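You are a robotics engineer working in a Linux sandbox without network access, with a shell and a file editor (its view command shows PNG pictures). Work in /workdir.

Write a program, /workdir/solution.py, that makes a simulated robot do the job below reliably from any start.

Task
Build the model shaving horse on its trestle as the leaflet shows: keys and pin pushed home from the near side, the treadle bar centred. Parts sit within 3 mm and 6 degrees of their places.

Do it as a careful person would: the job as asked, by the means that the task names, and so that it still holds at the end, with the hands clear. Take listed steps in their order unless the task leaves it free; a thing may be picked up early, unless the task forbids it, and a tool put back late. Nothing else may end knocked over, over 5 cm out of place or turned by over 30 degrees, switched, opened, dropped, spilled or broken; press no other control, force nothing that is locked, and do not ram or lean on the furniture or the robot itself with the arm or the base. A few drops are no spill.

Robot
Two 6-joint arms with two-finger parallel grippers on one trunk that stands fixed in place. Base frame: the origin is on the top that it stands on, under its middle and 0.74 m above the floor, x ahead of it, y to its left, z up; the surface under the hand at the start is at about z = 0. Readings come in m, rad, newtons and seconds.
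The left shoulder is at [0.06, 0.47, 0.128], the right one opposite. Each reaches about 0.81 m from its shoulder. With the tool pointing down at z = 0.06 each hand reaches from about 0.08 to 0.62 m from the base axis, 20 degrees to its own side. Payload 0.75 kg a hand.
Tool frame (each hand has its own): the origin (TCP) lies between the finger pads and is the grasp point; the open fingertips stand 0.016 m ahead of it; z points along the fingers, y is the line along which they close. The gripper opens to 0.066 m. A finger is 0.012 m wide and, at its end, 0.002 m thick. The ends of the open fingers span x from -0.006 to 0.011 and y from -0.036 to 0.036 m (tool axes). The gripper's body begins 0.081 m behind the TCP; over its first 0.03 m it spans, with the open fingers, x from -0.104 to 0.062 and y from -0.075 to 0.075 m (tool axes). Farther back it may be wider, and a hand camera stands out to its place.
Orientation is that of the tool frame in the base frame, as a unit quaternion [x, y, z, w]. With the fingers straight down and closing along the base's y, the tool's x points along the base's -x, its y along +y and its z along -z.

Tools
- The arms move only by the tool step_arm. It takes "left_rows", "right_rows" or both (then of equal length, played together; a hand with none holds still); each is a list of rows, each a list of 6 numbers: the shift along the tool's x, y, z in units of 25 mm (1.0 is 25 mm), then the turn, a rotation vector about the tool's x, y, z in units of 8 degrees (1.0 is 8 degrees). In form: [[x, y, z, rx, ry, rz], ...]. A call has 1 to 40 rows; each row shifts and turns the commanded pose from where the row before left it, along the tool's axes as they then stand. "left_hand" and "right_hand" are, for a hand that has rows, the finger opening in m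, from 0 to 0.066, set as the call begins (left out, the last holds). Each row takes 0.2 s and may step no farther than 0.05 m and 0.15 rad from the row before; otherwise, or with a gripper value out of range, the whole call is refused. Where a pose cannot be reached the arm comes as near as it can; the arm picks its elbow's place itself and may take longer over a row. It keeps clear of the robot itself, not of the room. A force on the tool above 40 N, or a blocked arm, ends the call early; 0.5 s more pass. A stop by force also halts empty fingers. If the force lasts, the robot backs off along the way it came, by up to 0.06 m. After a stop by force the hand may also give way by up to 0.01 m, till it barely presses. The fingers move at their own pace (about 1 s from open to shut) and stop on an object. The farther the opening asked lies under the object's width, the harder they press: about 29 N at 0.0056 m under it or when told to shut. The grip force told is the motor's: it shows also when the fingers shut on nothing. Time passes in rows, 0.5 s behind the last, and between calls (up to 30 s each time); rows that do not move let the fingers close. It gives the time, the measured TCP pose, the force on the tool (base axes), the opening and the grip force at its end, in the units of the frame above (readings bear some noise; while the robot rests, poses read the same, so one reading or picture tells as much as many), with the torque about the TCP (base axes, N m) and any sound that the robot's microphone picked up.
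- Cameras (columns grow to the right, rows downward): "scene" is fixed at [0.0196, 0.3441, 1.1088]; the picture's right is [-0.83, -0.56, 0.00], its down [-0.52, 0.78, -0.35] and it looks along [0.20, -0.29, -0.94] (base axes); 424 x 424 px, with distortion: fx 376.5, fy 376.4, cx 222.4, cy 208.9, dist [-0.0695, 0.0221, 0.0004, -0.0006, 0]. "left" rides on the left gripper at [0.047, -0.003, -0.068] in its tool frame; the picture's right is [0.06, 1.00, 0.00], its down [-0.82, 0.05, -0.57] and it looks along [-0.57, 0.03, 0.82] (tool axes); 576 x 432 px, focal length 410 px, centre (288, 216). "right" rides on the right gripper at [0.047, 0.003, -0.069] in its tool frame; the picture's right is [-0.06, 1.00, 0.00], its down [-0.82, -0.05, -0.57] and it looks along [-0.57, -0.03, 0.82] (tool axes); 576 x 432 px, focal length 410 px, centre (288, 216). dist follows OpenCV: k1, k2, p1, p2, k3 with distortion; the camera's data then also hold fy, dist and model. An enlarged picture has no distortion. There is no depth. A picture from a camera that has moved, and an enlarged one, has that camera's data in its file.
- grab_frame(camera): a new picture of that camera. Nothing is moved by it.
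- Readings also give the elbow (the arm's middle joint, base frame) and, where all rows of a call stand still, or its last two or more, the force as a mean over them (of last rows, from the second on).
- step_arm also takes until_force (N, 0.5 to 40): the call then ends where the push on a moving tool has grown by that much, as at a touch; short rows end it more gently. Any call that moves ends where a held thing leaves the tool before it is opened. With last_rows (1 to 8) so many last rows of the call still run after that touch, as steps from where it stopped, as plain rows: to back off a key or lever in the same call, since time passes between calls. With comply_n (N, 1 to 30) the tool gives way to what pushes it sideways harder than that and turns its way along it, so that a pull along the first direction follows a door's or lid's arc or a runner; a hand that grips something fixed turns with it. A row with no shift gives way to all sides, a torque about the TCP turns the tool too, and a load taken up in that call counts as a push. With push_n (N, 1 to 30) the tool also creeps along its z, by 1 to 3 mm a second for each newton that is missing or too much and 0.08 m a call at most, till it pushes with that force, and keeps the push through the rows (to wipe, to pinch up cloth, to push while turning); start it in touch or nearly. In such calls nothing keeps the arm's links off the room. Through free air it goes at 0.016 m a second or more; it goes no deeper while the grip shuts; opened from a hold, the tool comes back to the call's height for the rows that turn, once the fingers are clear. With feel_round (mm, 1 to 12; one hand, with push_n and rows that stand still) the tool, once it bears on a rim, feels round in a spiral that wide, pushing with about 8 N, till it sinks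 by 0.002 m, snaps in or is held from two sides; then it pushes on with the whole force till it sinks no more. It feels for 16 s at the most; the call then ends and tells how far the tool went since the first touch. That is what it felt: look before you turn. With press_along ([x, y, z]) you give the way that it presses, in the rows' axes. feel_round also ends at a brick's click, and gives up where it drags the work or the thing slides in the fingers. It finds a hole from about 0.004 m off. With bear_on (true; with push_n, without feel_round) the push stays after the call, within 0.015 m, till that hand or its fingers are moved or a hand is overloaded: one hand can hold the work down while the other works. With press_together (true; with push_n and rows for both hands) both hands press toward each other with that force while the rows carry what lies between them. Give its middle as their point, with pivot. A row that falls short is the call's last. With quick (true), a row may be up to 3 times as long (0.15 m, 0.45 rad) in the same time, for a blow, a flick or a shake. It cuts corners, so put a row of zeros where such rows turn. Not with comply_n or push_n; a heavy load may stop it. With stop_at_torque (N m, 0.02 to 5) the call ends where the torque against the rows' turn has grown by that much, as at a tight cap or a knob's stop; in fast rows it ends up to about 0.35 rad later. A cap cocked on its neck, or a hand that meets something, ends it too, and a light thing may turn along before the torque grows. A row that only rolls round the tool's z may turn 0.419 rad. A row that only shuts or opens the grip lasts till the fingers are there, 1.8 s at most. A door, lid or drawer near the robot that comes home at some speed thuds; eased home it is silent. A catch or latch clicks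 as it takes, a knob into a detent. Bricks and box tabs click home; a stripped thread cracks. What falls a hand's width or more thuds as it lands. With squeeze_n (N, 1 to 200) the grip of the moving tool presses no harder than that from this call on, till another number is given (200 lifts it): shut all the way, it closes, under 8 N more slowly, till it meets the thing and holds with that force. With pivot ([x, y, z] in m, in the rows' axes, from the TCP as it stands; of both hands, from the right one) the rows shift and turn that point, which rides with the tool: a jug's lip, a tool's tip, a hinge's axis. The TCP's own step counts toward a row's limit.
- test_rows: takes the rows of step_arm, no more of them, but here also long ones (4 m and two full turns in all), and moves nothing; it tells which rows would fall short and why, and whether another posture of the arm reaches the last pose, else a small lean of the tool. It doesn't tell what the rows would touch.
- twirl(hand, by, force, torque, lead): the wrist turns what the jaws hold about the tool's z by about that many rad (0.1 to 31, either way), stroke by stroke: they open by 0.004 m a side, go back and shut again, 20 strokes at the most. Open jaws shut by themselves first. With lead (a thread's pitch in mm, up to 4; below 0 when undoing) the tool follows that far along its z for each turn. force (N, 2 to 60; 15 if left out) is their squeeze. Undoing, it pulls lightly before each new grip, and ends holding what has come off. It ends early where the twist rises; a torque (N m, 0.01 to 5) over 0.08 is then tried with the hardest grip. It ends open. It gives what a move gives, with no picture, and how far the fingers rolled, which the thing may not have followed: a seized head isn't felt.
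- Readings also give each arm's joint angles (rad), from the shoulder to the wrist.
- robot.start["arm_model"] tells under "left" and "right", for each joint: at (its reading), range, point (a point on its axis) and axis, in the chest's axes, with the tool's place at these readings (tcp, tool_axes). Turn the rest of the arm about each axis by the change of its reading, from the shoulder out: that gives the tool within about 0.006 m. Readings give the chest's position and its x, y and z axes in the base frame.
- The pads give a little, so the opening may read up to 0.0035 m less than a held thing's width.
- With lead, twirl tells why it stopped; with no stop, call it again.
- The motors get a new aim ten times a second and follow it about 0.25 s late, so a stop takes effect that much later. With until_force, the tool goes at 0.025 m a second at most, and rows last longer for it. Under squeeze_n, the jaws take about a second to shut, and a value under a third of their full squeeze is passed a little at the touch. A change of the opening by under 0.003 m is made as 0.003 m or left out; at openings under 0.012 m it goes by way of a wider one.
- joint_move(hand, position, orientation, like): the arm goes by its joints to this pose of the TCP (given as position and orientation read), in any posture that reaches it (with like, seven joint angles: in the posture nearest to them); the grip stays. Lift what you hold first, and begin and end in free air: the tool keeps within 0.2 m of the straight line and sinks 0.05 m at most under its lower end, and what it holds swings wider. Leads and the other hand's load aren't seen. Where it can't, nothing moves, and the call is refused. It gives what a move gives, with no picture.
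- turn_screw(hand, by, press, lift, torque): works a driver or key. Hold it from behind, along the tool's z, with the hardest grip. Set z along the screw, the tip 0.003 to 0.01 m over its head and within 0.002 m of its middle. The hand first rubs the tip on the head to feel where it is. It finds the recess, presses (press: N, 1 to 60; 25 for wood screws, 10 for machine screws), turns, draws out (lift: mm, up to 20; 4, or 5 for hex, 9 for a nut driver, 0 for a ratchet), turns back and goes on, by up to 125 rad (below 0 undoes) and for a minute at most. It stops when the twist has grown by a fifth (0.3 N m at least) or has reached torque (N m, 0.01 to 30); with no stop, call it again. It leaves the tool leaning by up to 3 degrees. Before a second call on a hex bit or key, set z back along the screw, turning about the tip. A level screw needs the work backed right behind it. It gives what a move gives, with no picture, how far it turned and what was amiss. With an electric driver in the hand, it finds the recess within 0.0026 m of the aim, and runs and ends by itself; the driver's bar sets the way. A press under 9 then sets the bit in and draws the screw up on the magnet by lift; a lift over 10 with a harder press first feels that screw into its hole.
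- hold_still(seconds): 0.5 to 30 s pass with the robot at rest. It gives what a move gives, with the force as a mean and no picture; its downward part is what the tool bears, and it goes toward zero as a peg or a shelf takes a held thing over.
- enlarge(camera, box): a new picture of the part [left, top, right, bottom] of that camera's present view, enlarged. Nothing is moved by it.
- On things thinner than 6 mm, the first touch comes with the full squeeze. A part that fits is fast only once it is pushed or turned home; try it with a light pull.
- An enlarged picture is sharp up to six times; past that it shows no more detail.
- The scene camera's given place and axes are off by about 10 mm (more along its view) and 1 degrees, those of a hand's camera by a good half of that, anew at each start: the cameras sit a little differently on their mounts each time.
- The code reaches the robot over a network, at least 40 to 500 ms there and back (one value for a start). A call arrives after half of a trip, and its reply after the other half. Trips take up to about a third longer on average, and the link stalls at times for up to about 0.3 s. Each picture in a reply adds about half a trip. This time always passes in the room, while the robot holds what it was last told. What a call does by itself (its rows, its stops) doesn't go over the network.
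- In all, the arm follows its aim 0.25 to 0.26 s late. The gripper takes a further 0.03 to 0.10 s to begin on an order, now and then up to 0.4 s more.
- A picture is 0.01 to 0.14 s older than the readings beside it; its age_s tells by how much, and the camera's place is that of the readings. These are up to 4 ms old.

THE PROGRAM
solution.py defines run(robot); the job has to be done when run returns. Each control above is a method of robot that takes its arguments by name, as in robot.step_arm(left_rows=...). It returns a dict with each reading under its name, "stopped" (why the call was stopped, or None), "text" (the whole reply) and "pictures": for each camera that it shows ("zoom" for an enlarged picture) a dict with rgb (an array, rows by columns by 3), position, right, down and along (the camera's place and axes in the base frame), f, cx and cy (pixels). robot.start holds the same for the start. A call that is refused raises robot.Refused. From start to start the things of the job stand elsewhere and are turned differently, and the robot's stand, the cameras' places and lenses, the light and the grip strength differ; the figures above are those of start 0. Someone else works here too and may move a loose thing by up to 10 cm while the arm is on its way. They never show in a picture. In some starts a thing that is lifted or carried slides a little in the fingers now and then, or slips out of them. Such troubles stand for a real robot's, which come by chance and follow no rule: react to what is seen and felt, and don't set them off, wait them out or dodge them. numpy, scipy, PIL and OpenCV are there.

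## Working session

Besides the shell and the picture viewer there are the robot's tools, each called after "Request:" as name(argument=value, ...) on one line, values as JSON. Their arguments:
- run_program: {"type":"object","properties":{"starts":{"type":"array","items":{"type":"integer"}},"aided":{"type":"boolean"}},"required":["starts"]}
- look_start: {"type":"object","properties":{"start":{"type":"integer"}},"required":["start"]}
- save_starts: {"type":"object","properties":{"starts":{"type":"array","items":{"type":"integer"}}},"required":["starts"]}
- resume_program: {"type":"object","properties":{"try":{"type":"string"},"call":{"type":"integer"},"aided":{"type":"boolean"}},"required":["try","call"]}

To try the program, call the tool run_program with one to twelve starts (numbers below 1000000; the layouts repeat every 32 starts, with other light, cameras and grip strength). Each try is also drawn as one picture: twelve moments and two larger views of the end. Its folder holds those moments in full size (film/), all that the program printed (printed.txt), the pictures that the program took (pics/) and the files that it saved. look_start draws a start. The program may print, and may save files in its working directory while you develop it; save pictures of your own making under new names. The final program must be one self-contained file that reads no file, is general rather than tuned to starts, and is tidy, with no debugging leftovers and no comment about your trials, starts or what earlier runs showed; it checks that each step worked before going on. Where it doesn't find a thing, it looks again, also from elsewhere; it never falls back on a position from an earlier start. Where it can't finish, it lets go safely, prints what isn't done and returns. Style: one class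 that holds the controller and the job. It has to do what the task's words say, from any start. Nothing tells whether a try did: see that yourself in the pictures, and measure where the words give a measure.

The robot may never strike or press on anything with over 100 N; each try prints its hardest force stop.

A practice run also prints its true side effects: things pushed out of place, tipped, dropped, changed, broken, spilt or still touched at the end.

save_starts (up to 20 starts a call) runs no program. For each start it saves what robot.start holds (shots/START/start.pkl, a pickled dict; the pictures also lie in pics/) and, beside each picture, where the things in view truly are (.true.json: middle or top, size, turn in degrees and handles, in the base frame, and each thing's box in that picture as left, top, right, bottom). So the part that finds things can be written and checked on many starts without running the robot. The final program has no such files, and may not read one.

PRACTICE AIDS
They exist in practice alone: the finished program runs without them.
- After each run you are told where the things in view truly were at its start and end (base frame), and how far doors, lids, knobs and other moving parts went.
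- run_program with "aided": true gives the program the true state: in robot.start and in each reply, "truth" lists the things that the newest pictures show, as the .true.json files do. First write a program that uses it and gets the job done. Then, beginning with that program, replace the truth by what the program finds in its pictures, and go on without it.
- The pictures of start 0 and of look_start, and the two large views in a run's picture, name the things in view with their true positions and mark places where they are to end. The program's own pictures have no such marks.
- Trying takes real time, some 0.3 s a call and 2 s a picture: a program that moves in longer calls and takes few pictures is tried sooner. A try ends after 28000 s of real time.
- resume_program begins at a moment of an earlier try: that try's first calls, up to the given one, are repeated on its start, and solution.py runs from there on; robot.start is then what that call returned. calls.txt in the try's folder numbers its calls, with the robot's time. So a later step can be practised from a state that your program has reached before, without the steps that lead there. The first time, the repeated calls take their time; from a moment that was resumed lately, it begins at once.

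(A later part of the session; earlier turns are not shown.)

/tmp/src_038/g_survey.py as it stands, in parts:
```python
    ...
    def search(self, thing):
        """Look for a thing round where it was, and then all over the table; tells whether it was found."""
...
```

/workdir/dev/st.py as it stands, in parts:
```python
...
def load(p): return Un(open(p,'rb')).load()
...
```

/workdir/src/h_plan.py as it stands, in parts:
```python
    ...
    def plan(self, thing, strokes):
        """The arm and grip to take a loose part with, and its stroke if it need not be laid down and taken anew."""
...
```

```bash
cd /workdir; W=150 ./lg 038_start180 1016 1033; W=150 ./lg 038_start180 1170 1187; W=150 ./lg 038_start180 1275 1286; W=120 ./lg 038_start180 1072 1150 'depth|wiggle|eyes' | head -60
```

```text
1016 locate #168 sh 0.55 col 0.83 m 34 d [0.6 0.5 0.][-0.1 0. 2.5] arm [-0.6 -0.5 -0.4][0.1 0. -0.4] 
1016 locate #169 sh 0.46 col 0.67 m 20 d [0.8 -0.6 -0.1][0. -0.1 -5.] arm [-0.8 0.6 2.2][-0.3 0.4 0.5] 
1016 < inspect 
1016 plan key:loose@[15.6 11. 0.5] L cost 6.6 at [0. -22. 13.] z [0. 0.1 -1.] w 8 side 1 end 0 
1016 > pick L key:loose@[15.6 11. 0.5]
1019 locate #170 sh 0.52 col 0.85 m 22 d [-1.4 -0.7 -0.][-0. -0. 4.4] arm [1.4 0.7 0.7][0.1 0.1 -0.5] 
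1021 approach L left [0.2 0. 0.1][0. -0.1 0.3] 
1022 glide L by [1. 1.5 -19.8] left [1.2 -1.4 -0.2][-0.1 0.1 -0.1] 
1023 locate #171 sh 0.50 col 0.87 m 21 d [-0.8 0. 0.2][-0.1 0.1 2.1] arm [0. -0. -0.4][0. -0. -0.] 
1025 approach L left [-0.5 1.1 0.4][0.2 0.1 0.2] 
1027 approach L left [-0.3 -0.9 -0.6][-0.1 0.1 -0.1] 
1030 squeeze gap 12.9 
1033 glide L by [-1.5 -2.9 39.9] left [0.4 -0.5 0.5][-0.1 0. -0.1] 
1033 < pick False (11s)
1170 locate #212 sh 0.54 col 0.92 m 34 d [-1. -0.1 0.][0. -0.1 4.5] arm [1. 0.1 -1.4][0.1 0.2 -0.4] 
1170 locate #213 sh 0.44 col 0.72 m 21 d [-0.5 -0.1 -0.][-0. 0. -0.2] arm [0.5 0.1 0.2][0. -0.2 0.1] 
1170 < inspect 
1170 plan key:loose@[19.6 15.6 0.5] L cost 5.2 at [0. -23.7 12.9] z [0. -0. -1.] w 8 side 1 end 0 
1170 > pick L key:loose@[19.6 15.6 0.5]
1173 locate #214 sh 0.53 col 0.86 m 18 d [0.3 0.7 -0.][-0. -0. -2.7] arm [-0.3 -0.7 0.1][-0. 0. 0.3] 
1175 approach L left [-0. -0.5 1.][-0.1 0.1 0.1] 
1176 glide L by [0.9 -0.7 -19.] left [-0.2 1.2 -1.][0.2 0.1 -0.1] 
1177 locate #215 sh 0.47 col 0.35 m 13 d [1.1 0.3 -0.][0. -0. -0.2] arm [-0.1 -0. 0.][-0. 0. 0.] 
1179 approach L left [-0.3 -1.3 1.][-0.3 0. -0.1] 
1181 approach L left [-0.3 0.9 -0.8][0. 0.1 -0.] 
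1184 squeeze gap 12.9 
1187 glide L by [-1.8 0.6 40.] left [-0.5 -0.1 0.3][0.1 -0.1 -0.1] 
1187 < pick False (10s)
1275 locate #227 sh 0.44 col 0.69 m 20 d [0.2 -1. -0.1][-0. 0.1 2.2] arm [-0.2 1. 3.8][-0.1 -0.4 -0.2] 
1275 locate #228 sh 0.52 col 0.93 m 31 d [-0.1 -0.3 0.][-0. 0. 3.5] arm [0.1 0.3 -0.8][0.2 0. -0.4] 
1275 < inspect 
1275 plan key:loose@[19.6 16. 0.5] L cost 8.0 at [0. -23.7 12.9] z [0. -0. -1.] w 8 side 1 end 0 
1275 > pick L key:loose@[19.6 16. 0.5]
1278 locate #229 sh 0.51 col 0.86 m 13 d [0.4 0.5 -0.][-0. 0. -3.] arm [-0.4 -0.5 0.1][-0. 0. 0.3] 
1280 approach L left [0.4 -1.9 1.5][-0.2 0.1 -0.1] 
1282 approach L left [-0.1 0.4 -0.][0.3 -0.1 -0.1] 
1283 glide L by [0.8 0.3 -20.] left [0.3 0.7 -0.1][0.3 0. 0.2] 
1284 locate #230 sh 0.48 col 0.18 m 13 d [1.1 0.1 -0.][0. -0. -0.3] arm [-0.1 -0. 0.][-0. 0. 0.] 
1286 glide L by [-1.9 0.3 40.] left [1.6 -0.8 0.1][0. -0.1 -0.1] 
1286 < pick False (8s)
1076 look_on eyes [-15.9 -15.9 4.8] [5.9 -22.2 1.2] (9s)
1083 depth 51.1 off [0.3 -0. 4.5] ang [2.4 1.1 3.] ERR [-0.3 0.1 0.9] 
1098 depth 39.0 off [0.3 0. 0.6] ang [0.7 -0.2 0.4] ERR [-0.2 -0.3 0.8] 
1101 depth 31.8 off [0.1 0. 1.5] ang [0.8 -0.8 0.6] ERR [0.6 0.1 0.8] 
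1104 depth 23.4 off [0.3 0. -1.2] ang [-0.4 -0.2 -0.2] ERR [0.5 -0.1 0.8] 
1107 depth 15.1 off [0.1 0. 0.6] ang [0.1 0.4 0.] ERR [1.1 -0.7 0.8] 
1110 depth 14.8 off [0.2 0. -0.1] ang [0.1 -0.5 -0.1] ERR [0.9 -1. 1.3] 
1111 wiggle L r 2.3 left [3.6 0.9 -0.1][0.1 -0.3 0.3] (8s)
1113 depth 13.8 off [0.6 0. -0.6] ang [-0.1 -0.5 -0.3] ERR [0.6 -1.2 1.] 
1116 depth 14.0 off [0.3 0. -0.] ang [-0.1 0.6 0.1] ERR [0.7 -1.7 1.6] 
1119 depth 13.6 off [-0.5 0. 0.3] ang [2.3 -0.6 1.7] ERR [0.9 -1.3 0.7] 
1120 wiggle L r 3.0 left [2.8 -0. -0.1][0.1 -0.4 0.1] (7s)
1125 depth 13.8 off [0.2 0. 1.4] ang [2.9 -1.2 0.7] ERR [0.7 -2.1 1.] 
1128 depth 14.5 off [-0.1 0. 0.3] ang [-0.7 0.2 0.6] ERR [0.7 -1.9 1.] 
1131 depth 14.5 off [0.3 0. 1.1] ang [0.9 -0.4 -0.1] ERR [1.2 -1.8 0.9] 
1132 wiggle L r 3.7 left [4.1 0.5 -1.5][0.4 -0.3 0.3] (7s)
1134 depth 14.4 off [0.5 0. 0.8] ang [-0. -0.4 -0.3] ERR [1.5 -2.8 1.] 
1137 depth 14.7 off [0.3 0. 0.5] ang [-0. 0.6 0.3] ERR [1. -1.8 0.4] 
1140 depth 14.9 off [0.4 0. -0.2] ang [0.4 -0.4 -0.2] ERR [1.4 -2.3 0.9] 
1141 wiggle L r 4.3 left [5.1 1.7 -0.3][0.4 -0.2 0.1] (7s)
1143 depth 14.9 off [0.4 0. -0.3] ang [-0.5 -1.1 -0.] ERR [1.6 -2.5 1.1] 
1144 depth 17.3 off [-0.5 0. 1.9] ang [0.3 -0.1 -0.2] ERR [1.6 -2.8 0.2] 
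```

```bash
cd /workdir; python3 - <<'E'
import glob,re,collections
D=collections.defaultdict(list)
for f in glob.glob('runs/03[5-8]*/log.txt'):
    w=None
    for l in open(f):
        m=re.search(r'plan(?:_onward)?\s+(\S+?)[: ].* w (\d+) ',l)
        if m: k,w=m.group(1),int(m.group(2))
        m=re.search(r'squeeze (\w+) gap ([\d.]+)',l)
        if m and w: D[k,w].append(round(float(m.group(2))-w,1))
import numpy as np
for k in sorted(D): v=np.array(D[k]); print(k,len(v),np.sort(v)[:3],np.median(v),np.sort(v)[-4:])
E
cat /tmp/fm.txt
```

```text
('bridge', 44) 23 [-0.8 -0.8 -0.8] -0.6 [-0.5 -0.5 -0.5 -0.4]
('bridge', 49) 1 [-2.8] -2.8 [-2.8]
('head', 48) 26 [-1.4 -1.3 -1.3] -1.15 [-1.  -1.  -0.9 -0.8]
('head', 53) 1 [-3.7] -3.7 [-3.7]
('key', 8) 113 [-1.3 -1.3 -1.2] -0.8 [2.9 4.9 4.9 4.9]
('key', 9) 2 [-2.  -1.6] -1.8 [-2.  -1.6]
('key', 10) 1 [-3.] -3.0 [-3.]
('lever', 14) 24 [-1.3 -1.1 -1. ] -0.8 [-0.7 -0.7 -0.7 -0.4]
('pad', 54) 15 [-0.9 -0.8 -0.8] -0.8 [-0.7 -0.7 -0.7 -0.7]
('pad', 58) 1 [-1.7] -1.7 [-1.7]
('pin', 14) 29 [-0.7 -0.7 -0.7] -0.6 [-0.4 -0.3 -0.3 -0.3]
('riser', 14) 35 [-1.1 -1.  -1. ] -0.8 [-0.7 -0.6 -0.6 -0.4]
('riser', 18) 16 [-1.4 -1.2 -1.2] -1.2 [-1.  -0.9 -0.9 -0.8]
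('riser', 30) 1 [-1.2] -1.2 [-1.2]
('riser', 42) 5 [-1.2 -1.2 -1.1] -1.1 [-1.2 -1.1 -1.  -1. ]
('seat', 58) 13 [-1.1 -1.  -1. ] -1.0 [-0.9 -0.9 -0.9 -0.8]
('treadle', 9) 68 [-1.6 -1.6 -1.6] -1.2 [-0.6 -0.6 -0.6 -0.6]
038_start185 bri:67 slo:37 pin:60 lev:76 sea:21(!222) hea:68 pad:68 ris:58 ris:33(!396) tre:44 pin:42 key:62 key:47 key:45(!5)
037_start153 bri:62 slo:40 pin:52 lev:80 sea:-- hea:64 pad:71 ris:61 ris:57(!9) tre:47 pin:52 key:61 key:51 key:38
```

```bash
cd /workdir; W=110 ./lg 038_start190 700 1000 '===|plan|check|STOP|< |TEXT|find|depth|wiggle' | head -120
```

```text
703 < release 
705 find_depth #121 sh 0.65 [47. 55.] depth 0.3 
705 depth 0.3 off [0.8 -0. 0.4] ang [0.8 0. -0.3] ERR [-0.5 -1.1 -0.1] 
705 check pin:built@[30.7 0.3 14.6] depth 0.3 
705 < build (97s)
706 === checkpoint 706 treadle bar
711 < inspect (6s)
711 plan treadle bar:loose@[28.5 -31.6 1.6] R cost 6.1 at [0. 54. 10.5] z [-0. -0. -1.] w 9 side 1 end 41 
725 < pick (8s)
737 depth 79.3 off [-0.5 0. 3.8] ang [-3.3 0.6 1.6] ERR [0.5 -0.7 -0.7] 
749 depth 70.4 off [1. 0. -0.2] ang [-0.5 -0.1 0.6] ERR [1.3 -0.9 -1.3] 
752 depth 69.0 off [2.5 -0. -0.3] ang [-1.4 -1.4 1.4] ERR [2.3 -1.1 -2.] 
753 wiggle R r 2.3 left [3.6 -0.4 1.5][0.2 0.3 -0.4] 
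755 depth 68.8 off [-2. 0. -1.2] ang [-0.8 0.3 1.] ERR [2.8 -1.3 -1.1] 
768 depth 65.9 off [-3.1 -0. -1.7] ang [-2.4 0.7 1.] ERR [1. 0.2 -1.1] 
783 depth 62.5 off [0.1 0. -3.1] ang [-2.2 1.2 2.7] ERR [0.8 3.5 -1.3] 
790 depth 51.7 off [-1.6 0. -2.1] ang [-3.1 1.5 3.] ERR [1. 14.4 -0.1] 
796 < insert False (150s)
796 depth 30.7 off [5.6 0. 1.6] ang [0.3 0.1 -1.5] ERR [2.6 34.4 2.8] 
800 < release (11s)
815 find_trestle #145 sh 0.73 [34.2 -3.2] -94.0 (8s)
818 find_depth False #146 sh 0.16 [16.] depth 30.7 
823 find_depth False #148 sh 0.11 [9.] depth 30.7 
823 < examine False (25s)
823 check treadle bar:lost@[31.4 -0.6 4.4] depth 30.7 (26s)
831 find_trestle #150 sh 0.72 [34.5 -3.3] -94.1 (7s)
832 === checkpoint 832 treadle bar
838 find treadle bar:loose@[27.8 0.2 0.5] 
838 < search 
843 < inspect 
843 plan treadle bar:loose@[27.8 -0. 0.5] R cost 8.2 at [0. -54. 13.] z [0. -0. -1.] w 9 side 1 end 41 
861 < pick (14s)
875 depth 87.5 off [4.3 -0.1 15.4] ang [11.7 0.5 -5.6] ERR [1.5 -0.7 0.1] 
885 depth 70.0 off [0.7 0. -0.8] ang [0.1 0.1 -0.2] ERR [2.3 -1. -0.9] 
888 depth 61.8 off [-0.5 0. -0.2] ang [0.7 0.9 0.] ERR [2.8 -1. -0.2] 
891 depth 51.6 off [-0.2 -0. 0.7] ang [0.3 0.3 -0.6] ERR [2.9 -0.9 -0.3] 
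894 depth 49.8 off [-0.6 -0. 1.8] ang [-0.5 -0.9 0.5] ERR [2.1 -0.1 -0.4] 
895 wiggle R r 2.3 left [2. -2. -3.6][-0.5 0.3 -0.7] (8s)
897 depth 46.9 off [-0.6 0. 2.3] ang [-0.9 -0.4 1.2] ERR [2.3 -0.4 -0.8] 
900 depth 45.4 off [-1.5 0. 2.2] ang [-1. -0.3 -0.] ERR [2.2 -0.7 -0.] 
903 depth 46.8 off [-0.2 0. 0.5] ang [0.7 0.4 0.7] ERR [2.5 -1.2 -0.9] 
906 depth 46.9 off [-1. 0. 0.6] ang [-0.2 0.1 -0.] ERR [2.9 -1.4 -0.1] 
907 wiggle R r 3.0 left [1.2 -1.3 -3.1][-0.4 0.1 -0.1] (7s)
909 depth 43.2 off [-0.9 0. 1.6] ang [-1.1 -0.2 0.3] ERR [2.5 -0.7 -0.9] 
909 < insert (72s)
909 depth 43.2 off [-0.9 0. 1.6] ang [-1.1 -0.2 0.3] ERR [2.5 -0.7 -0.9] 
913 < release 
915 find_depth #166 sh 0.79 [105.] depth 45.0 
915 depth 45.0 off [-1.2 0. -0.5] ang [1.7 -0. -1.5] ERR [-2. 0.5 -0.8] 
915 check treadle bar:started@[30.2 0.8 4.3] depth 45.0 
916 === checkpoint 916 treadle bar
916 plan_onward treadle bar:started@[30.2 0.8 4.3] L cost 1.7 at [0. -56.7 -10.1] z [0.2 -0.5 -0.8] w 9 side 1
922 find_depth #167 sh 0.85 [62.] depth 45.1 
926 find_depth #168 sh 0.86 [90.] depth 46.1 
932 < pick (17s)
939 depth 45.1 off [-1.7 -0. -2.6] ang [3.4 0.1 -1.5] ERR [0.3 -0.5 -1.2] 
942 depth 38.7 off [-0.1 0. 0.] ang [0.5 0.2 0.5] ERR [0.1 -0. -0.9] 
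945 depth 30.3 off [-0.1 0. -0.1] ang [-0.3 -0.3 0.1] ERR [0.8 -0.4 -0.8] 
948 depth 20.8 off [-0.3 -0. 0.5] ang [0.3 0.1 0.3] ERR [0.1 -0. -0.3] 
948 < insert (21s)
948 depth 20.8 off [-0.3 -0. 0.5] ang [0.3 0.1 0.3] ERR [0.1 -0. -0.3] 
952 < release 
954 find_depth #174 sh 0.76 [60. 55.] depth 20.9 
954 depth 20.9 off [0.8 -0. -0.3] ang [3.4 -0. 1.5] ERR [1.6 -0.2 -0.1] 
954 check treadle bar:started@[32.6 0.2 4.3] depth 20.9 
955 === checkpoint 955 treadle bar
955 plan_onward treadle bar:started@[32.6 0.2 4.3] L cost 3.7 at [0. 59. 12.] z [0.4 -0.5 -0.8] w 9 side 1 end
960 find_depth #175 sh 0.87 [70.] depth 20.8 
964 find_depth #176 sh 0.82 [81.] depth 19.8 
970 < pick (13s)
977 depth 21.6 off [-0.7 -0. -1.2] ang [3.5 0.2 0.3] ERR [-0.1 -0.7 -1.] 
980 depth 12.9 off [-0.5 -0. 0.9] ang [0.8 0.7 0.5] ERR [0.2 0.1 -0.3] 
983 depth 4.2 off [0. -0. 1.7] ang [0. 0.2 0.1] ERR [0.3 0.7 0.6] 
986 depth -1.6 off [0.2 -0. 2.] ang [0.4 -0.2 0.1] ERR [-0.1 1.5 1.1] 
989 depth -0.1 off [-0.3 -0. 1.4] ang [1. 0.1 -0.2] ERR [0.5 1.8 0.4] 
989 < insert (20s)
989 depth -0.1 off [-0.3 -0. 1.4] ang [1. 0.1 -0.2] ERR [0.5 1.8 0.4] 
993 < release 
995 find_depth #183 sh 0.74 [63. 75.] depth 1.2 
995 depth 1.2 off [-0.1 -0. 0.4] ang [0.5 -0. 0.9] ERR [1.1 -0.5 -0.6] 
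995 check treadle bar:built@[34.6 0. 4.3] depth 1.2 
995 < build (473s)
996 === checkpoint 996 head
```

```bash
cd /workdir; W=175 ./lg 038_start190 725 797; sed -n 60,206p src/i_measure.py
```

```text
725 fit_grip sh 0.90 gain 0.64 gap 7.7 [-0.3 -0.2 13.9][0.1 -7.3 0.]#125 
725 < pick (8s)
729 look_on eyes [0. 30.3 6.4] [-12.6 12.6 25.4] (10s)
731 > insert R
737 A #126 sh 0.71/0.79 [66. 53. 81.][0. 250. 490.] arm [1.3 -1.9 0.1][-0.1 1.2 0.5] grip [-0.5 -0.1 2.4][0. -2.6 -0.] creep 1.1 
737 depth 79.3 off [-0.5 0. 3.8] ang [-3.3 0.6 1.6] ERR [0.5 -0.7 -0.7] 
739 approach R left [-4.4 -0.1 -0.8][-0.2 0.2 0.6] 
741 approach R left [1.2 0. -0.1][0.1 -0.2 -0.2] 
743 approach R left [0.4 -0.1 -0.4][-0. -0.1 -0.1] 
749 A #127 sh 0.70/0.80 [62. 95. 67.][0. 452. 284.] arm [0.3 -0.4 -0.2][-0. 0.1 0.1] grip [0.1 0.2 0.2][-0.1 -0.4 0.1] creep 1.0 
749 depth 70.4 off [1. 0. -0.2] ang [-0.5 -0.1 0.6] ERR [1.3 -0.9 -1.3] 
750 glide R by [8.4 0.4 -0.1] left [5. -0.3 0.7][0. -0.1 -0.6] 
752 A #128 sh 0.68/0.88 [61. 72.][0. 257.] arm [-0.3 -0.1 0.][-0. 0. -0.] grip [-0. 0.1 -0.2][-0. 0.1 0.2] creep 0.0 
752 depth 69.0 off [2.5 -0. -0.3] ang [-1.4 -1.4 1.4] ERR [2.3 -1.1 -2.] 
753 wiggle R r 2.3 left [3.6 -0.4 1.5][0.2 0.3 -0.4] 
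755 A #129 sh 0.68/0.88 [63. 68.][0. 250.] arm [-0.4 -0.1 0.2][-0. 0. 0.] grip [-0.1 -0.1 0.4][0.1 -0.7 -0.] creep 0.0 
755 depth 68.8 off [-2. 0. -1.2] ang [-0.8 0.3 1.] ERR [2.8 -1.3 -1.1] 
757 approach R left [-2.2 -0.2 -0.4][-0.1 -0.1 0.3] 
759 approach R left [-2.6 1.4 0.1][0.1 -0. 0.4] 
761 approach R left [-2.5 1.3 -0.][0.1 -0.1 0.4] 
763 approach R left [-2.5 0.4 0.3][-0. 0. 0.6] 
768 A #130 sh 0.74/0.82 [67. 68. 115.][0. 266. 484.] arm [1.6 0.3 0.4][0. 0.3 0.6] grip [-0.7 -0.3 2.1][0.1 -2.4 -0.3] creep 0.6 
768 depth 65.9 off [-3.1 -0. -1.7] ang [-2.4 0.7 1.] ERR [1. 0.2 -1.1] 
770 approach R left [-15.4 3.6 -0.8][-0.2 0.1 1.3] (7s)
772 approach R left [-10.5 3.2 0.2][0.1 0.2 1.2] 
774 approach R left [-10.7 2.9 0.3][0.2 0.1 1.2] 
776 approach R left [-11.2 3.2 -0.6][-0.1 -0. 1.6] 
778 approach R left [-11.2 2.6 0.5][-0.1 -0.1 1.5] 
783 fit_grip sh 0.85 gain 0.22 gap 7.7 [-0.7 -0.8 -0.1][0.2 0.1 -0.8]#131 
783 A #132 sh 0.66/0.72 [71. 84. 73.][0. 419. 252.] arm [0.2 0.9 0.4][-0. 0.2 0.9] grip [-2.1 -1.7 2.3][0.5 -2.6 -1.5] creep 1.0 
783 depth 62.5 off [0.1 0. -3.1] ang [-2.2 1.2 2.7] ERR [0.8 3.5 -1.3] 
784 glide R by [5.6 3.2 1.3] left [-4.7 -0.1 -0.3][-0.5 -0.1 0.7] 
786 A False #133 sh 0.34/0.66 [63. 45.][4. 109.] arm [0. 0. 0.][0. 0. 0.] grip [0. 0. 0.][0. 0. 0.] creep 0.0 
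790 A #134 sh 0.58/0.79 [61. 45. 142.][3. 108. 409.] arm [-0.6 -0.3 0.4][0. -0. 0.] grip [-0.8 -1. 2.6][0. -4.4 -1.4] creep 1.1 
790 depth 51.7 off [-1.6 0. -2.1] ang [-3.1 1.5 3.] ERR [1. 14.4 -0.1] 
791 glide R by [7.4 2. -0.7] left [-12.5 3. -1.9][-0.4 0.2 1.6] 
793 fit_grip sh 0.74 gain 0.22 gap 7.7 [-0.2 -1. -0.6][0.3 2.1 -0.8]#135 
793 A False #136 sh 0.25/0.93 [64. 125.][5. 49.] arm [0. 0. 0.][0. 0. 0.] grip [0. 0. 0.][0. 0. 0.] creep 0.0 
796 fit_grip sh 0.68 gain 0.17 gap 7.7 [-0.1 -0.9 0.][0.3 0.2 -0.7]#137 
796 A False #138 sh 0.24/0.69 [51. 123. 56.][6. 46. 75.] arm [0. 0. 0.][0. 0. 0.] grip [0. 0. 0.][0. 0. 0.] creep 1.0 (10s)
796 fit_grip sh 0.68 gain 0.17 gap 7.7 [-0.1 -0.9 0.][0.3 0.2 -0.7]#139 
796 A False #140 sh 0.29/0.73 [39. 119.][5. 61.] arm [0. 0. 0.][0. 0. 0.] grip [0. 0. 0.][0. 0. 0.] creep 1.0 
796 fit_grip sh 0.68 gain 0.17 gap 7.7 [-0.1 -0.9 0.][0.3 0.2 -0.7]#141 
796 A False #142 sh 0.25/0.92 [63. 122.][5. 51.] arm [0. 0. 0.][0. 0. 0.] grip [0. 0. 0.][0. 0. 0.] creep 0.0 
796 < insert False (150s)
796 depth 30.7 off [5.6 0. 1.6] ang [0.3 0.1 -1.5] ERR [2.6 34.4 2.8] 
796 > release R started
    def fit_cameras(views, bodies, others):
        """Fit the cameras of views, one after the other, to what is built; gives the views that recognise it."""
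        known = []
        for view in views:
            if best_fit([*known, view], bodies, others, freedoms_of([view, *bodies])).hits[-1].sum() > 25:
                known.append(view)
        return known

    def fit_load(self, arm, views, bodies):
        """Fit the part that an arm holds, as it lay in the hand or as it may have slipped, along with all else.

        The result also tells the least share of the part that any view bears out.
        """
        thing, own, results = arm.load, views[0], []
        slipped, gain = self.fit_grip(arm, own)
        views = [changed(view, creep=view.blockers[HANDS.index(arm.name)][1] @ inverse(own.tool)) for view in views]
        free, others = freedoms_of([*views, *bodies]), self.solids([*self.built, thing])
        start = np.concatenate([each.amounts for each in free])
        for scale, count in ((0.6 if thing.depth > thing.stroke.step.gate - 10 * MM else 0.3, 4), (2, 8)):
            for grip in [arm.grip, slipped][:1 + (gain > 0.1)]:
                slip = self.grip_freedom(arm, scale, scale)
                load = body(thing.kind.model, own.tool @ grip, *own.freedoms, slip, held=True)
                set_amounts(free, start)
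                best_fit(views, [*bodies, load], others, load.freedoms, count)
                result = fit(views, [*bodies, load], others, [*free, slip])
                results.append(changed(result, least=np.min((result.hits[:, -1] + 8) / (result.totals[:, -1] + 8)),
                                       merit=result.merit * (1 - 0.02 * scale)))
            best = max(results, key=lambda result: result.merit)
            if best.least > 0.58:
                break
        set_amounts(free, best.amounts)
        return best

    def measure(self, thing, views):
        """Fit the arms, what is built and a part that is held or in its hole to views; tells whether all was recognised.

        If the part is held, the first view is from the hand that holds it.
        """
        arm, bodies = views[0].arm, self.assembly(max(view.doubt for view in views))
        views, others, held = [self.unsure(view) for view in views], self.solids(self.built), int(arm.load is thing)
        views = views[:held] + self.fit_cameras(views[held:], bodies, others)
        if len(views) == held:
            return False
        result = self.fit_load(arm, views, bodies) if held else fit(views, bodies, others)
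        if result.share < 0.4 or (held and (result.least < 0.3 or result.shares[-1] < 0.4)):
            return False
        for view in views:
            self.adopt(view)
        for each, frame in zip(self.built, result.frames):
            each.frame = frame
        if held:
            arm.grip = inverse(moved(views[0].tool, *views[0].freedoms)) @ result.frames[-1]
            thing.frame = self.tool(arm) @ arm.grip
            return True
        return self.find_depth(thing, [changed(view, frame=moved(view.frame, *view.freedoms)) for view in views])

    def find_depth(self, thing, views):
        """Slide a part along its hole, to where views show it; tells whether they do."""
        step, model, others, results = thing.stroke.step, thing.kind.model, self.solids([thing]), []
        play, hole = np.maximum(2 * step.play, np.r_[step.way ** 2 * 5 * MM, 0, 0, 0]), place(self.on_way(thing.stroke, 0), model.middle)
        if sum(len(visible_edges(view, model, thing.frame, others).points) for view in views) < 25:
            return False
        for depth in [thing.depth, *np.arange(0, step.borne + 10 * MM, 14 * MM)]:
            loose = freedom(hole, play[:3], play[3:], self.parts[step.on].frame[:3, :3])
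            views = [changed(view, freedoms=[lens_freedom(view, 0.2 * MM, 0.05 * DEG)]) for view in views]
            results.append(best_fit(views, [body(model, self.on_way(thing.stroke, depth, 0.0), loose)], others, count=2))
            results[-1].depth = self.depth_of(thing.stroke, results[-1].frames[0])
        best = max(results, key=lambda each: each.merit - min(abs(each.depth - thing.depth) / (4 * MM), 3) - 9 * (each.depth < -6 * MM))
        if best.share < 0.45 or best.hits.sum() < 10:
            return False
        thing.frame, thing.depth = best.frames[0], best.depth
        return True

    def both_views(self, arm, focus):
        """The view from the hand at work, and a close one from the hand that looks on."""
        return [self.look(arm), self.look(self.other(arm), focus, WINDOW)]

    def measure_load(self, arm, post, twice):
        """Measure a held part, if wished or needed from both stands of the arm that looks on; tells whether all was recognised."""
        onlooker, arm.doubt = self.other(arm), max(arm.doubt, 0.7 * twice)
        views = self.both_views(arm, post.focus)
        if not twice and self.measure(arm.load, views):
            return True
        post.stands.reverse()
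        if self.travel(onlooker, post.stands[0]):
            views.append(self.look(onlooker, post.focus, WINDOW))
        return any(self.measure(arm.load, chosen) for chosen in (views, views[::2], views[:2]) if len(chosen) > 1)

    def examine(self, thing):
        """Measure a part in its hole from where it is seen well; tells whether it is there."""
        middle, out = place(thing.frame, thing.kind.model.middle), self.way_out(thing.stroke.step, 1)
        middle = middle + out * max(0.0, 20 * MM * (thing.kind is PIN))
        first = self.arms[(int(middle[1] < 0) + thing.failures) % 2]
        for arm, swings in ((first, (1.0, -1.0)), (self.other(first), (1.0, -1.0)), (first, (0.0,))):
            if arm is not first:
                self.find_trestle()
            self.park(self.other(arm))
            side = yaw_of(self.trestle.frame) + np.pi / 2 - self.heading(arm, middle)
            if (self.watch(arm, middle, (20 if thing.kind is BAR else 75 if thing.kind is KEY else 50) * DEG, 0.24, np.add(swings, side), subject=thing)
                    and self.measure(thing, [self.look(arm, middle, thing.kind.model.radius + 35 * MM)])):
                return True
        return False

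    def insight(self, view, thing, frame, focus):
        """How much a view tells of a part at a pose with regard to what is built, as information on a twist at the focus."""
        scene = [(thing.kind.model, frame), *[(each.kind.model, each.frame) for each in self.built]]
        others, sums = self.solids([thing, *self.built]), np.zeros((2, 6, 6)) + np.eye(6) / (5 * MM) ** 2
        for k, (model, frame) in enumerate(scene):
            edges = visible_edges(view, model, frame, [*scene[:k], *scene[k + 1:], *others], 12)
            rows = np.einsum('ni,nij->nj', edges.across, pixel_rates(view, edges.points, freedom(focus, 1, 20)))
            sums[min(k, 1)] += rows.T @ (rows * (edges.weight * edges.say)[:, None]) / 2
        sight = focus - view.frame[:3, 3]
        bias = block_diag(np.outer(sight, sight) * 0.015 ** 2, -skew(unit(sight)) @ skew(unit(sight)) * (0.35 * MM) ** 2)
        return inverse(inverse(sums).sum(0) + bias + np.eye(6) * (0.1 * MM) ** 2)

    def look_on(self, worker, thing, focus, poses):
        """Choose two stands from which the free arm's camera best shows a held part meet its place, and go to one.

        They keep clear of the part's poses. Gives the point watched and the stands, or None.
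        """
        arm, tools = self.other(worker), poses @ inverse(worker.grip)
        postures = np.r_[joints_for(worker.chain, np.r_[tools, tools[-1:] @ thing.kind.retreat]), worker.joints[None]]
        centres, radii = self.balls(worker, postures[np.isfinite(postures).all(1)])
        grid = np.array(list(itertools.product(np.arange(0, 360, 15) * DEG, np.array([3, 12, 24, 38, 55]) * DEG,
                                               (0.17, 0.23, 0.31, 0.42), np.arange(-150, 181, 30) * DEG)))
        numbers, cameras, stands = self.viewpoints(arm, focus, grid, (centres.reshape(-1, 3), np.tile(radii, len(centres))), GLANCES)
        costs = (2 * grid[numbers, 2] + 0.02 / joint_room(stands) - 2 * np.sum(cameras[:, :3, 2] * unit(focus - cameras[:, :3, 3]), 1)
                 + thing.failures * self.random.uniform(0, 0.3, len(numbers)))
        order = np.argsort(costs)
        order = order[np.unique(numbers[order] // 48, return_index=True)[1]]
        lens, gains = lens_of(self.robot.start['pictures'][arm.name]), np.zeros((2, len(order), 6, 6))
        for (stage, frame), (slot, k) in itertools.product(enumerate(poses[1:]), enumerate(order)):
            view = Record(frame=cameras[k], balls=arm_balls(worker.chain, postures[1 + stage], HAND_BALLS),
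                          blockers=[(fingers(worker.gap, 7), tools[1 + stage]), (fingers(WIDE_OPEN), cameras[k] @ inverse(arm.mount))], **lens)
            view.focal = grid[numbers[k], 2] * lens['centre'][1] / WINDOW
            view.centre = 2 * view.centre - project(view, focus)[0]
            gains[stage, slot] = self.insight(view, thing, frame, focus)
        costs, stands = costs[order], stands[order]
        both = gains[:, :, None] + gains[:, None] + np.eye(6) / (3 * MM) ** 2
        costs = (np.tensordot([0.7, 0.3], np.log(np.trace(inverse(both), axis1=-2, axis2=-1)), 1) + (costs + costs[:, None]) / 2
                 + 0.03 * np.abs(stands - stands[:, None]).sum(2))
        for _ in range(4 * bool(len(order))):
            first, second = np.unravel_index(costs.argmin(), costs.shape)
            if self.travel(arm, stands[first], WIDE_OPEN):
                return Record(focus=focus, stands=list(stands[[first, second]]))
            costs[first] = costs[:, first] = np.inf
        return None
```

```bash
cd /workdir; ./ov 038_start190 1 127 130 132; python3 -c "
from PIL import Image; print(Image.open('/tmp/m.png').size)"
```

```text
(1728, 1296)
```

View /tmp/m.png

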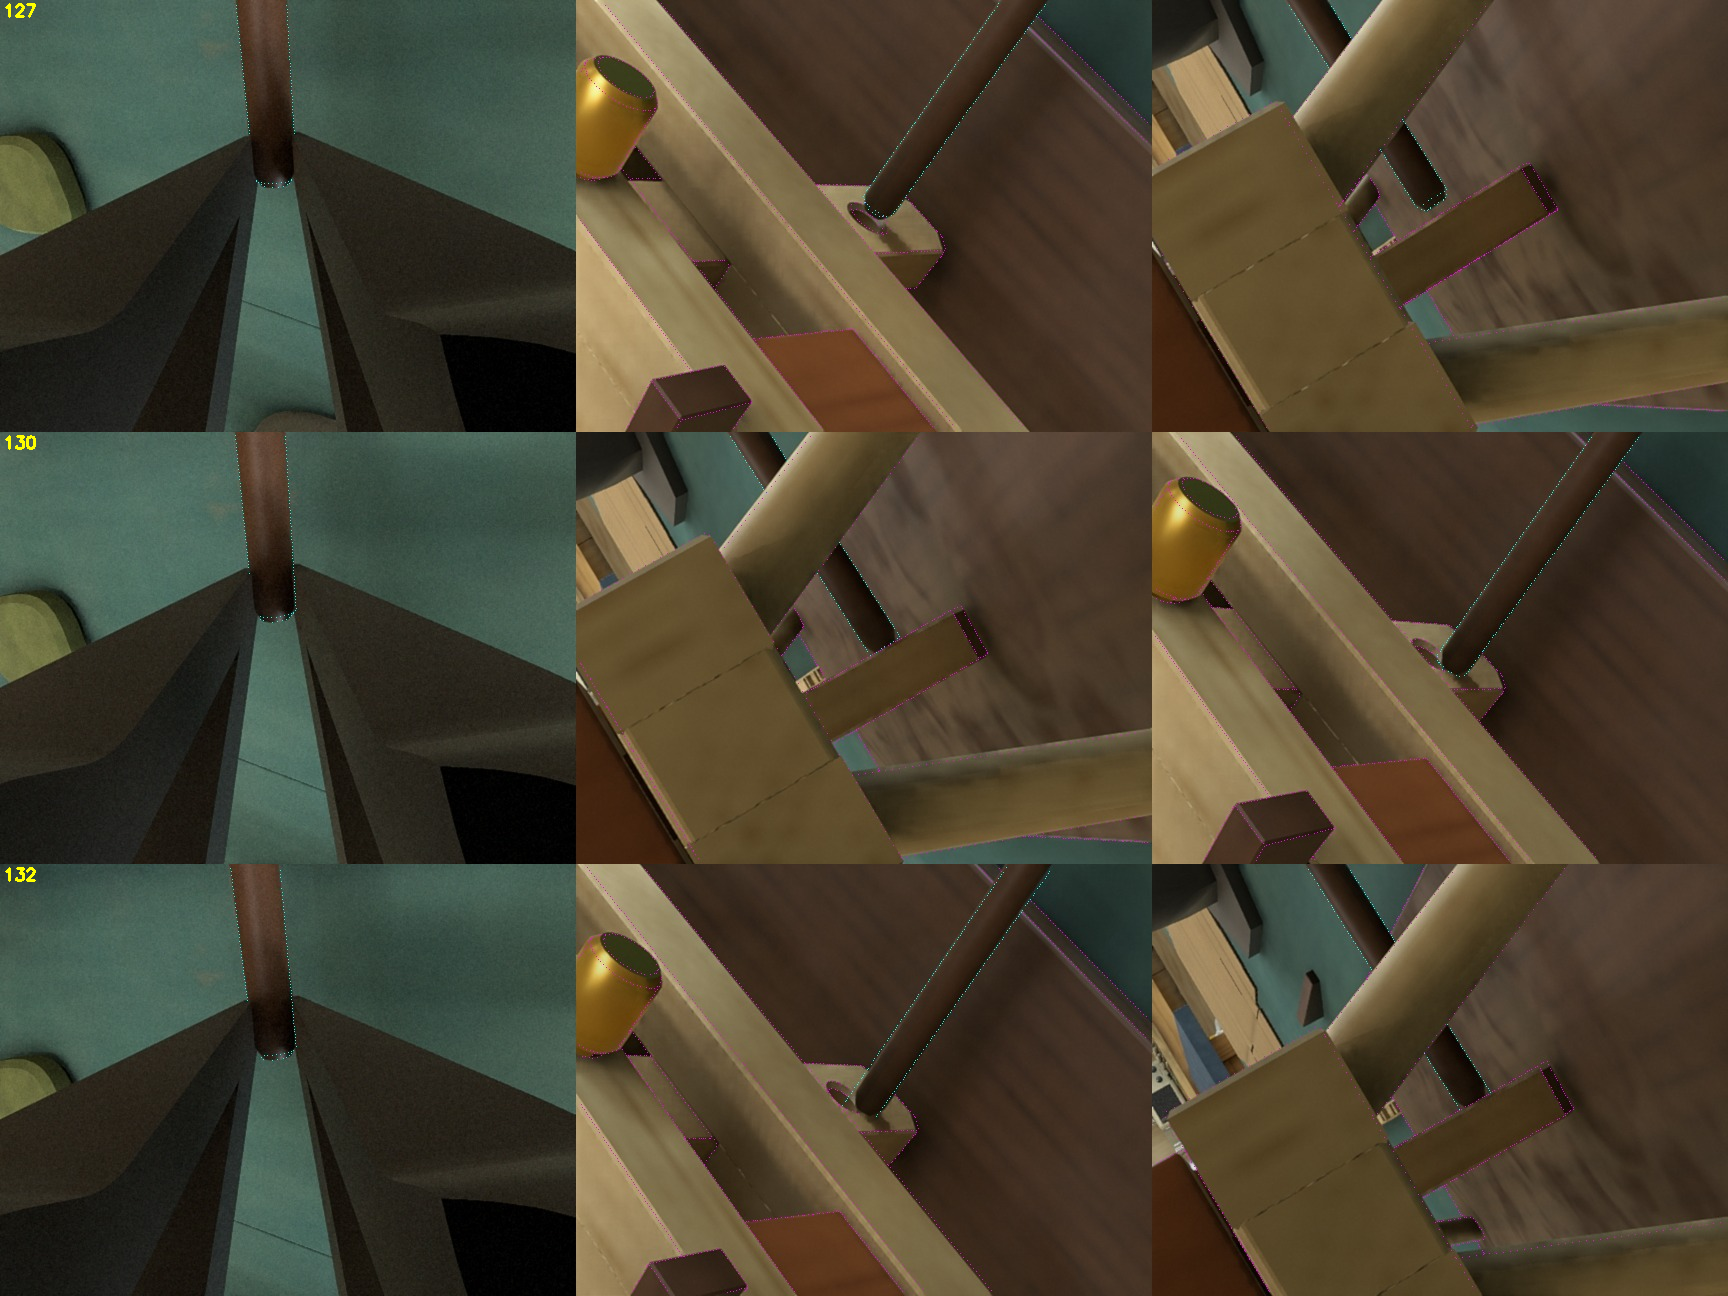

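```bash
cd /workdir; python3 - <<'E'
import pickle,numpy as np
np.set_printoptions(precision=3,suppress=True,linewidth=200)
for m in pickle.load(open('runs/038_start190/moves.pkl','rb')):
    if 730<=m['n']<=792 and m['arm']=='right': print(m['n'],m['by'][:5],'j',m['j'][:3],'aim',m['aim'][:3],'cmd',m['cmd'][:3],'sl',m['slack'][:,0],m['slack'][:,1],m['stop'])
E
```

```text
731 trave j [1.31  0.215 1.958] aim [1.313 0.215 1.961] cmd [1.309 0.213 1.945] sl [0.001 0.   ] [-0.005 -0.   ] False
738 appro j [1.328 0.228 1.974] aim [1.351 0.226 1.97 ] cmd [1.353 0.224 1.974] sl [-0.  0.] [-0.005 -0.   ] False
739 appro j [1.33  0.235 1.961] aim [1.337 0.234 1.963] cmd [1.335 0.232 1.949] sl [-0.    -0.018] [-0.005  0.001] False
740 appro j [1.331 0.232 1.967] aim [1.337 0.23  1.965] cmd [1.335 0.197 1.965] sl [-0.    -0.018] [-0.005  0.001] False
741 appro j [1.325 0.237 1.956] aim [1.325 0.238 1.958] cmd [1.322 0.235 1.945] sl [-0.    -0.018] [-0.004  0.001] False
742 appro j [1.327 0.233 1.962] aim [1.337 0.23  1.965] cmd [1.358 0.196 1.964] sl [ 0.    -0.018] [-0.004  0.001] False
743 appro j [1.325 0.237 1.957] aim [1.325 0.238 1.958] cmd [1.321 0.235 1.945] sl [ 0.    -0.027] [-0.003  0.001] False
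750 glide j [1.314 0.242 1.953] aim [1.303 0.243 1.948] cmd [1.3   0.241 1.936] sl [ 0.    -0.027] [-0.003  0.   ] False
753 wiggl j [1.329 0.252 1.962] aim [1.319 0.25  1.96 ] cmd [1.316 0.248 1.961] sl [ 0.    -0.027] [-0.003  0.   ] False
756 appro j [1.34  0.243 1.972] aim [1.355 0.242 1.971] cmd [1.385 0.207 1.972] sl [ 0.    -0.027] [-0.003  0.   ] False
757 appro j [1.337 0.251 1.962] aim [1.342 0.25  1.964] cmd [1.339 0.248 1.952] sl [ 0.   -0.03] [-0.002  0.   ] False
758 appro j [1.337 0.244 1.969] aim [1.355 0.242 1.971] cmd [1.388 0.206 1.972] sl [-0.005 -0.03 ] [-0.002  0.001] False
759 appro j [1.337 0.249 1.966] aim [1.342 0.25  1.964] cmd [1.344 0.247 1.953] sl [-0.005 -0.03 ] [-0.001  0.001] False
760 appro j [1.339 0.243 1.969] aim [1.355 0.242 1.971] cmd [1.388 0.205 1.973] sl [-0.005 -0.03 ] [-0.001  0.   ] False
761 appro j [1.336 0.248 1.966] aim [1.342 0.25  1.964] cmd [1.344 0.248 1.952] sl [-0.005 -0.03 ] [-0.001  0.   ] False
762 appro j [1.34  0.241 1.974] aim [1.355 0.242 1.971] cmd [1.388 0.205 1.973] sl [-0.01 -0.03] [-0.001 -0.001] False
763 appro j [1.339 0.251 1.964] aim [1.342 0.25  1.964] cmd [1.349 0.249 1.952] sl [-0.01 -0.03] [-0.001 -0.001] False
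769 appro j [1.356 0.233 1.987] aim [1.4   0.239 1.987] cmd [1.433 0.203 1.988] sl [-0.01 -0.03] [-0.001 -0.   ] False
770 appro j [1.351 0.243 1.983] aim [1.386 0.247 1.98 ] cmd [1.393 0.245 1.968] sl [-0.01 -0.03] [-0.007 -0.   ] False
771 appro j [1.351 0.239 1.985] aim [1.386 0.241 1.983] cmd [1.419 0.21  1.984] sl [-0.028 -0.03 ] [-0.007 -0.003] False
772 appro j [1.351 0.248 1.978] aim [1.373 0.249 1.976] cmd [1.398 0.25  1.962] sl [-0.028 -0.03 ] [-0.008 -0.003] False
773 appro j [1.35  0.24  1.984] aim [1.386 0.241 1.983] cmd [1.419 0.211 1.983] sl [-0.028 -0.03 ] [-0.008 -0.003] False
774 appro j [1.351 0.249 1.975] aim [1.373 0.249 1.976] cmd [1.398 0.251 1.961] sl [-0.028 -0.03 ] [-0.008 -0.003] False
775 appro j [1.352 0.241 1.981] aim [1.386 0.241 1.983] cmd [1.419 0.211 1.982] sl [-0.028 -0.03 ] [-0.008 -0.003] False
776 appro j [1.349 0.246 1.978] aim [1.373 0.249 1.976] cmd [1.398 0.251 1.962] sl [-0.028 -0.03 ] [-0.008 -0.003] False
777 appro j [1.351 0.239 1.984] aim [1.386 0.241 1.983] cmd [1.419 0.212 1.983] sl [-0.03 -0.03] [-0.008 -0.005] False
778 appro j [1.349 0.25  1.977] aim [1.373 0.249 1.976] cmd [1.4   0.252 1.961] sl [-0.03 -0.03] [-0.009 -0.005] False
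784 glide j [1.354 0.27  1.941] aim [1.369 0.269 1.942] cmd [1.402 0.271 1.927] sl [-0.03 -0.03] [-0.009 -0.005] False
791 glide j [1.347 0.293 1.909] aim [1.377 0.296 1.908] cmd [1.41  0.298 1.892] sl [-0.03 -0.03] [-0.009 -0.005] False
```

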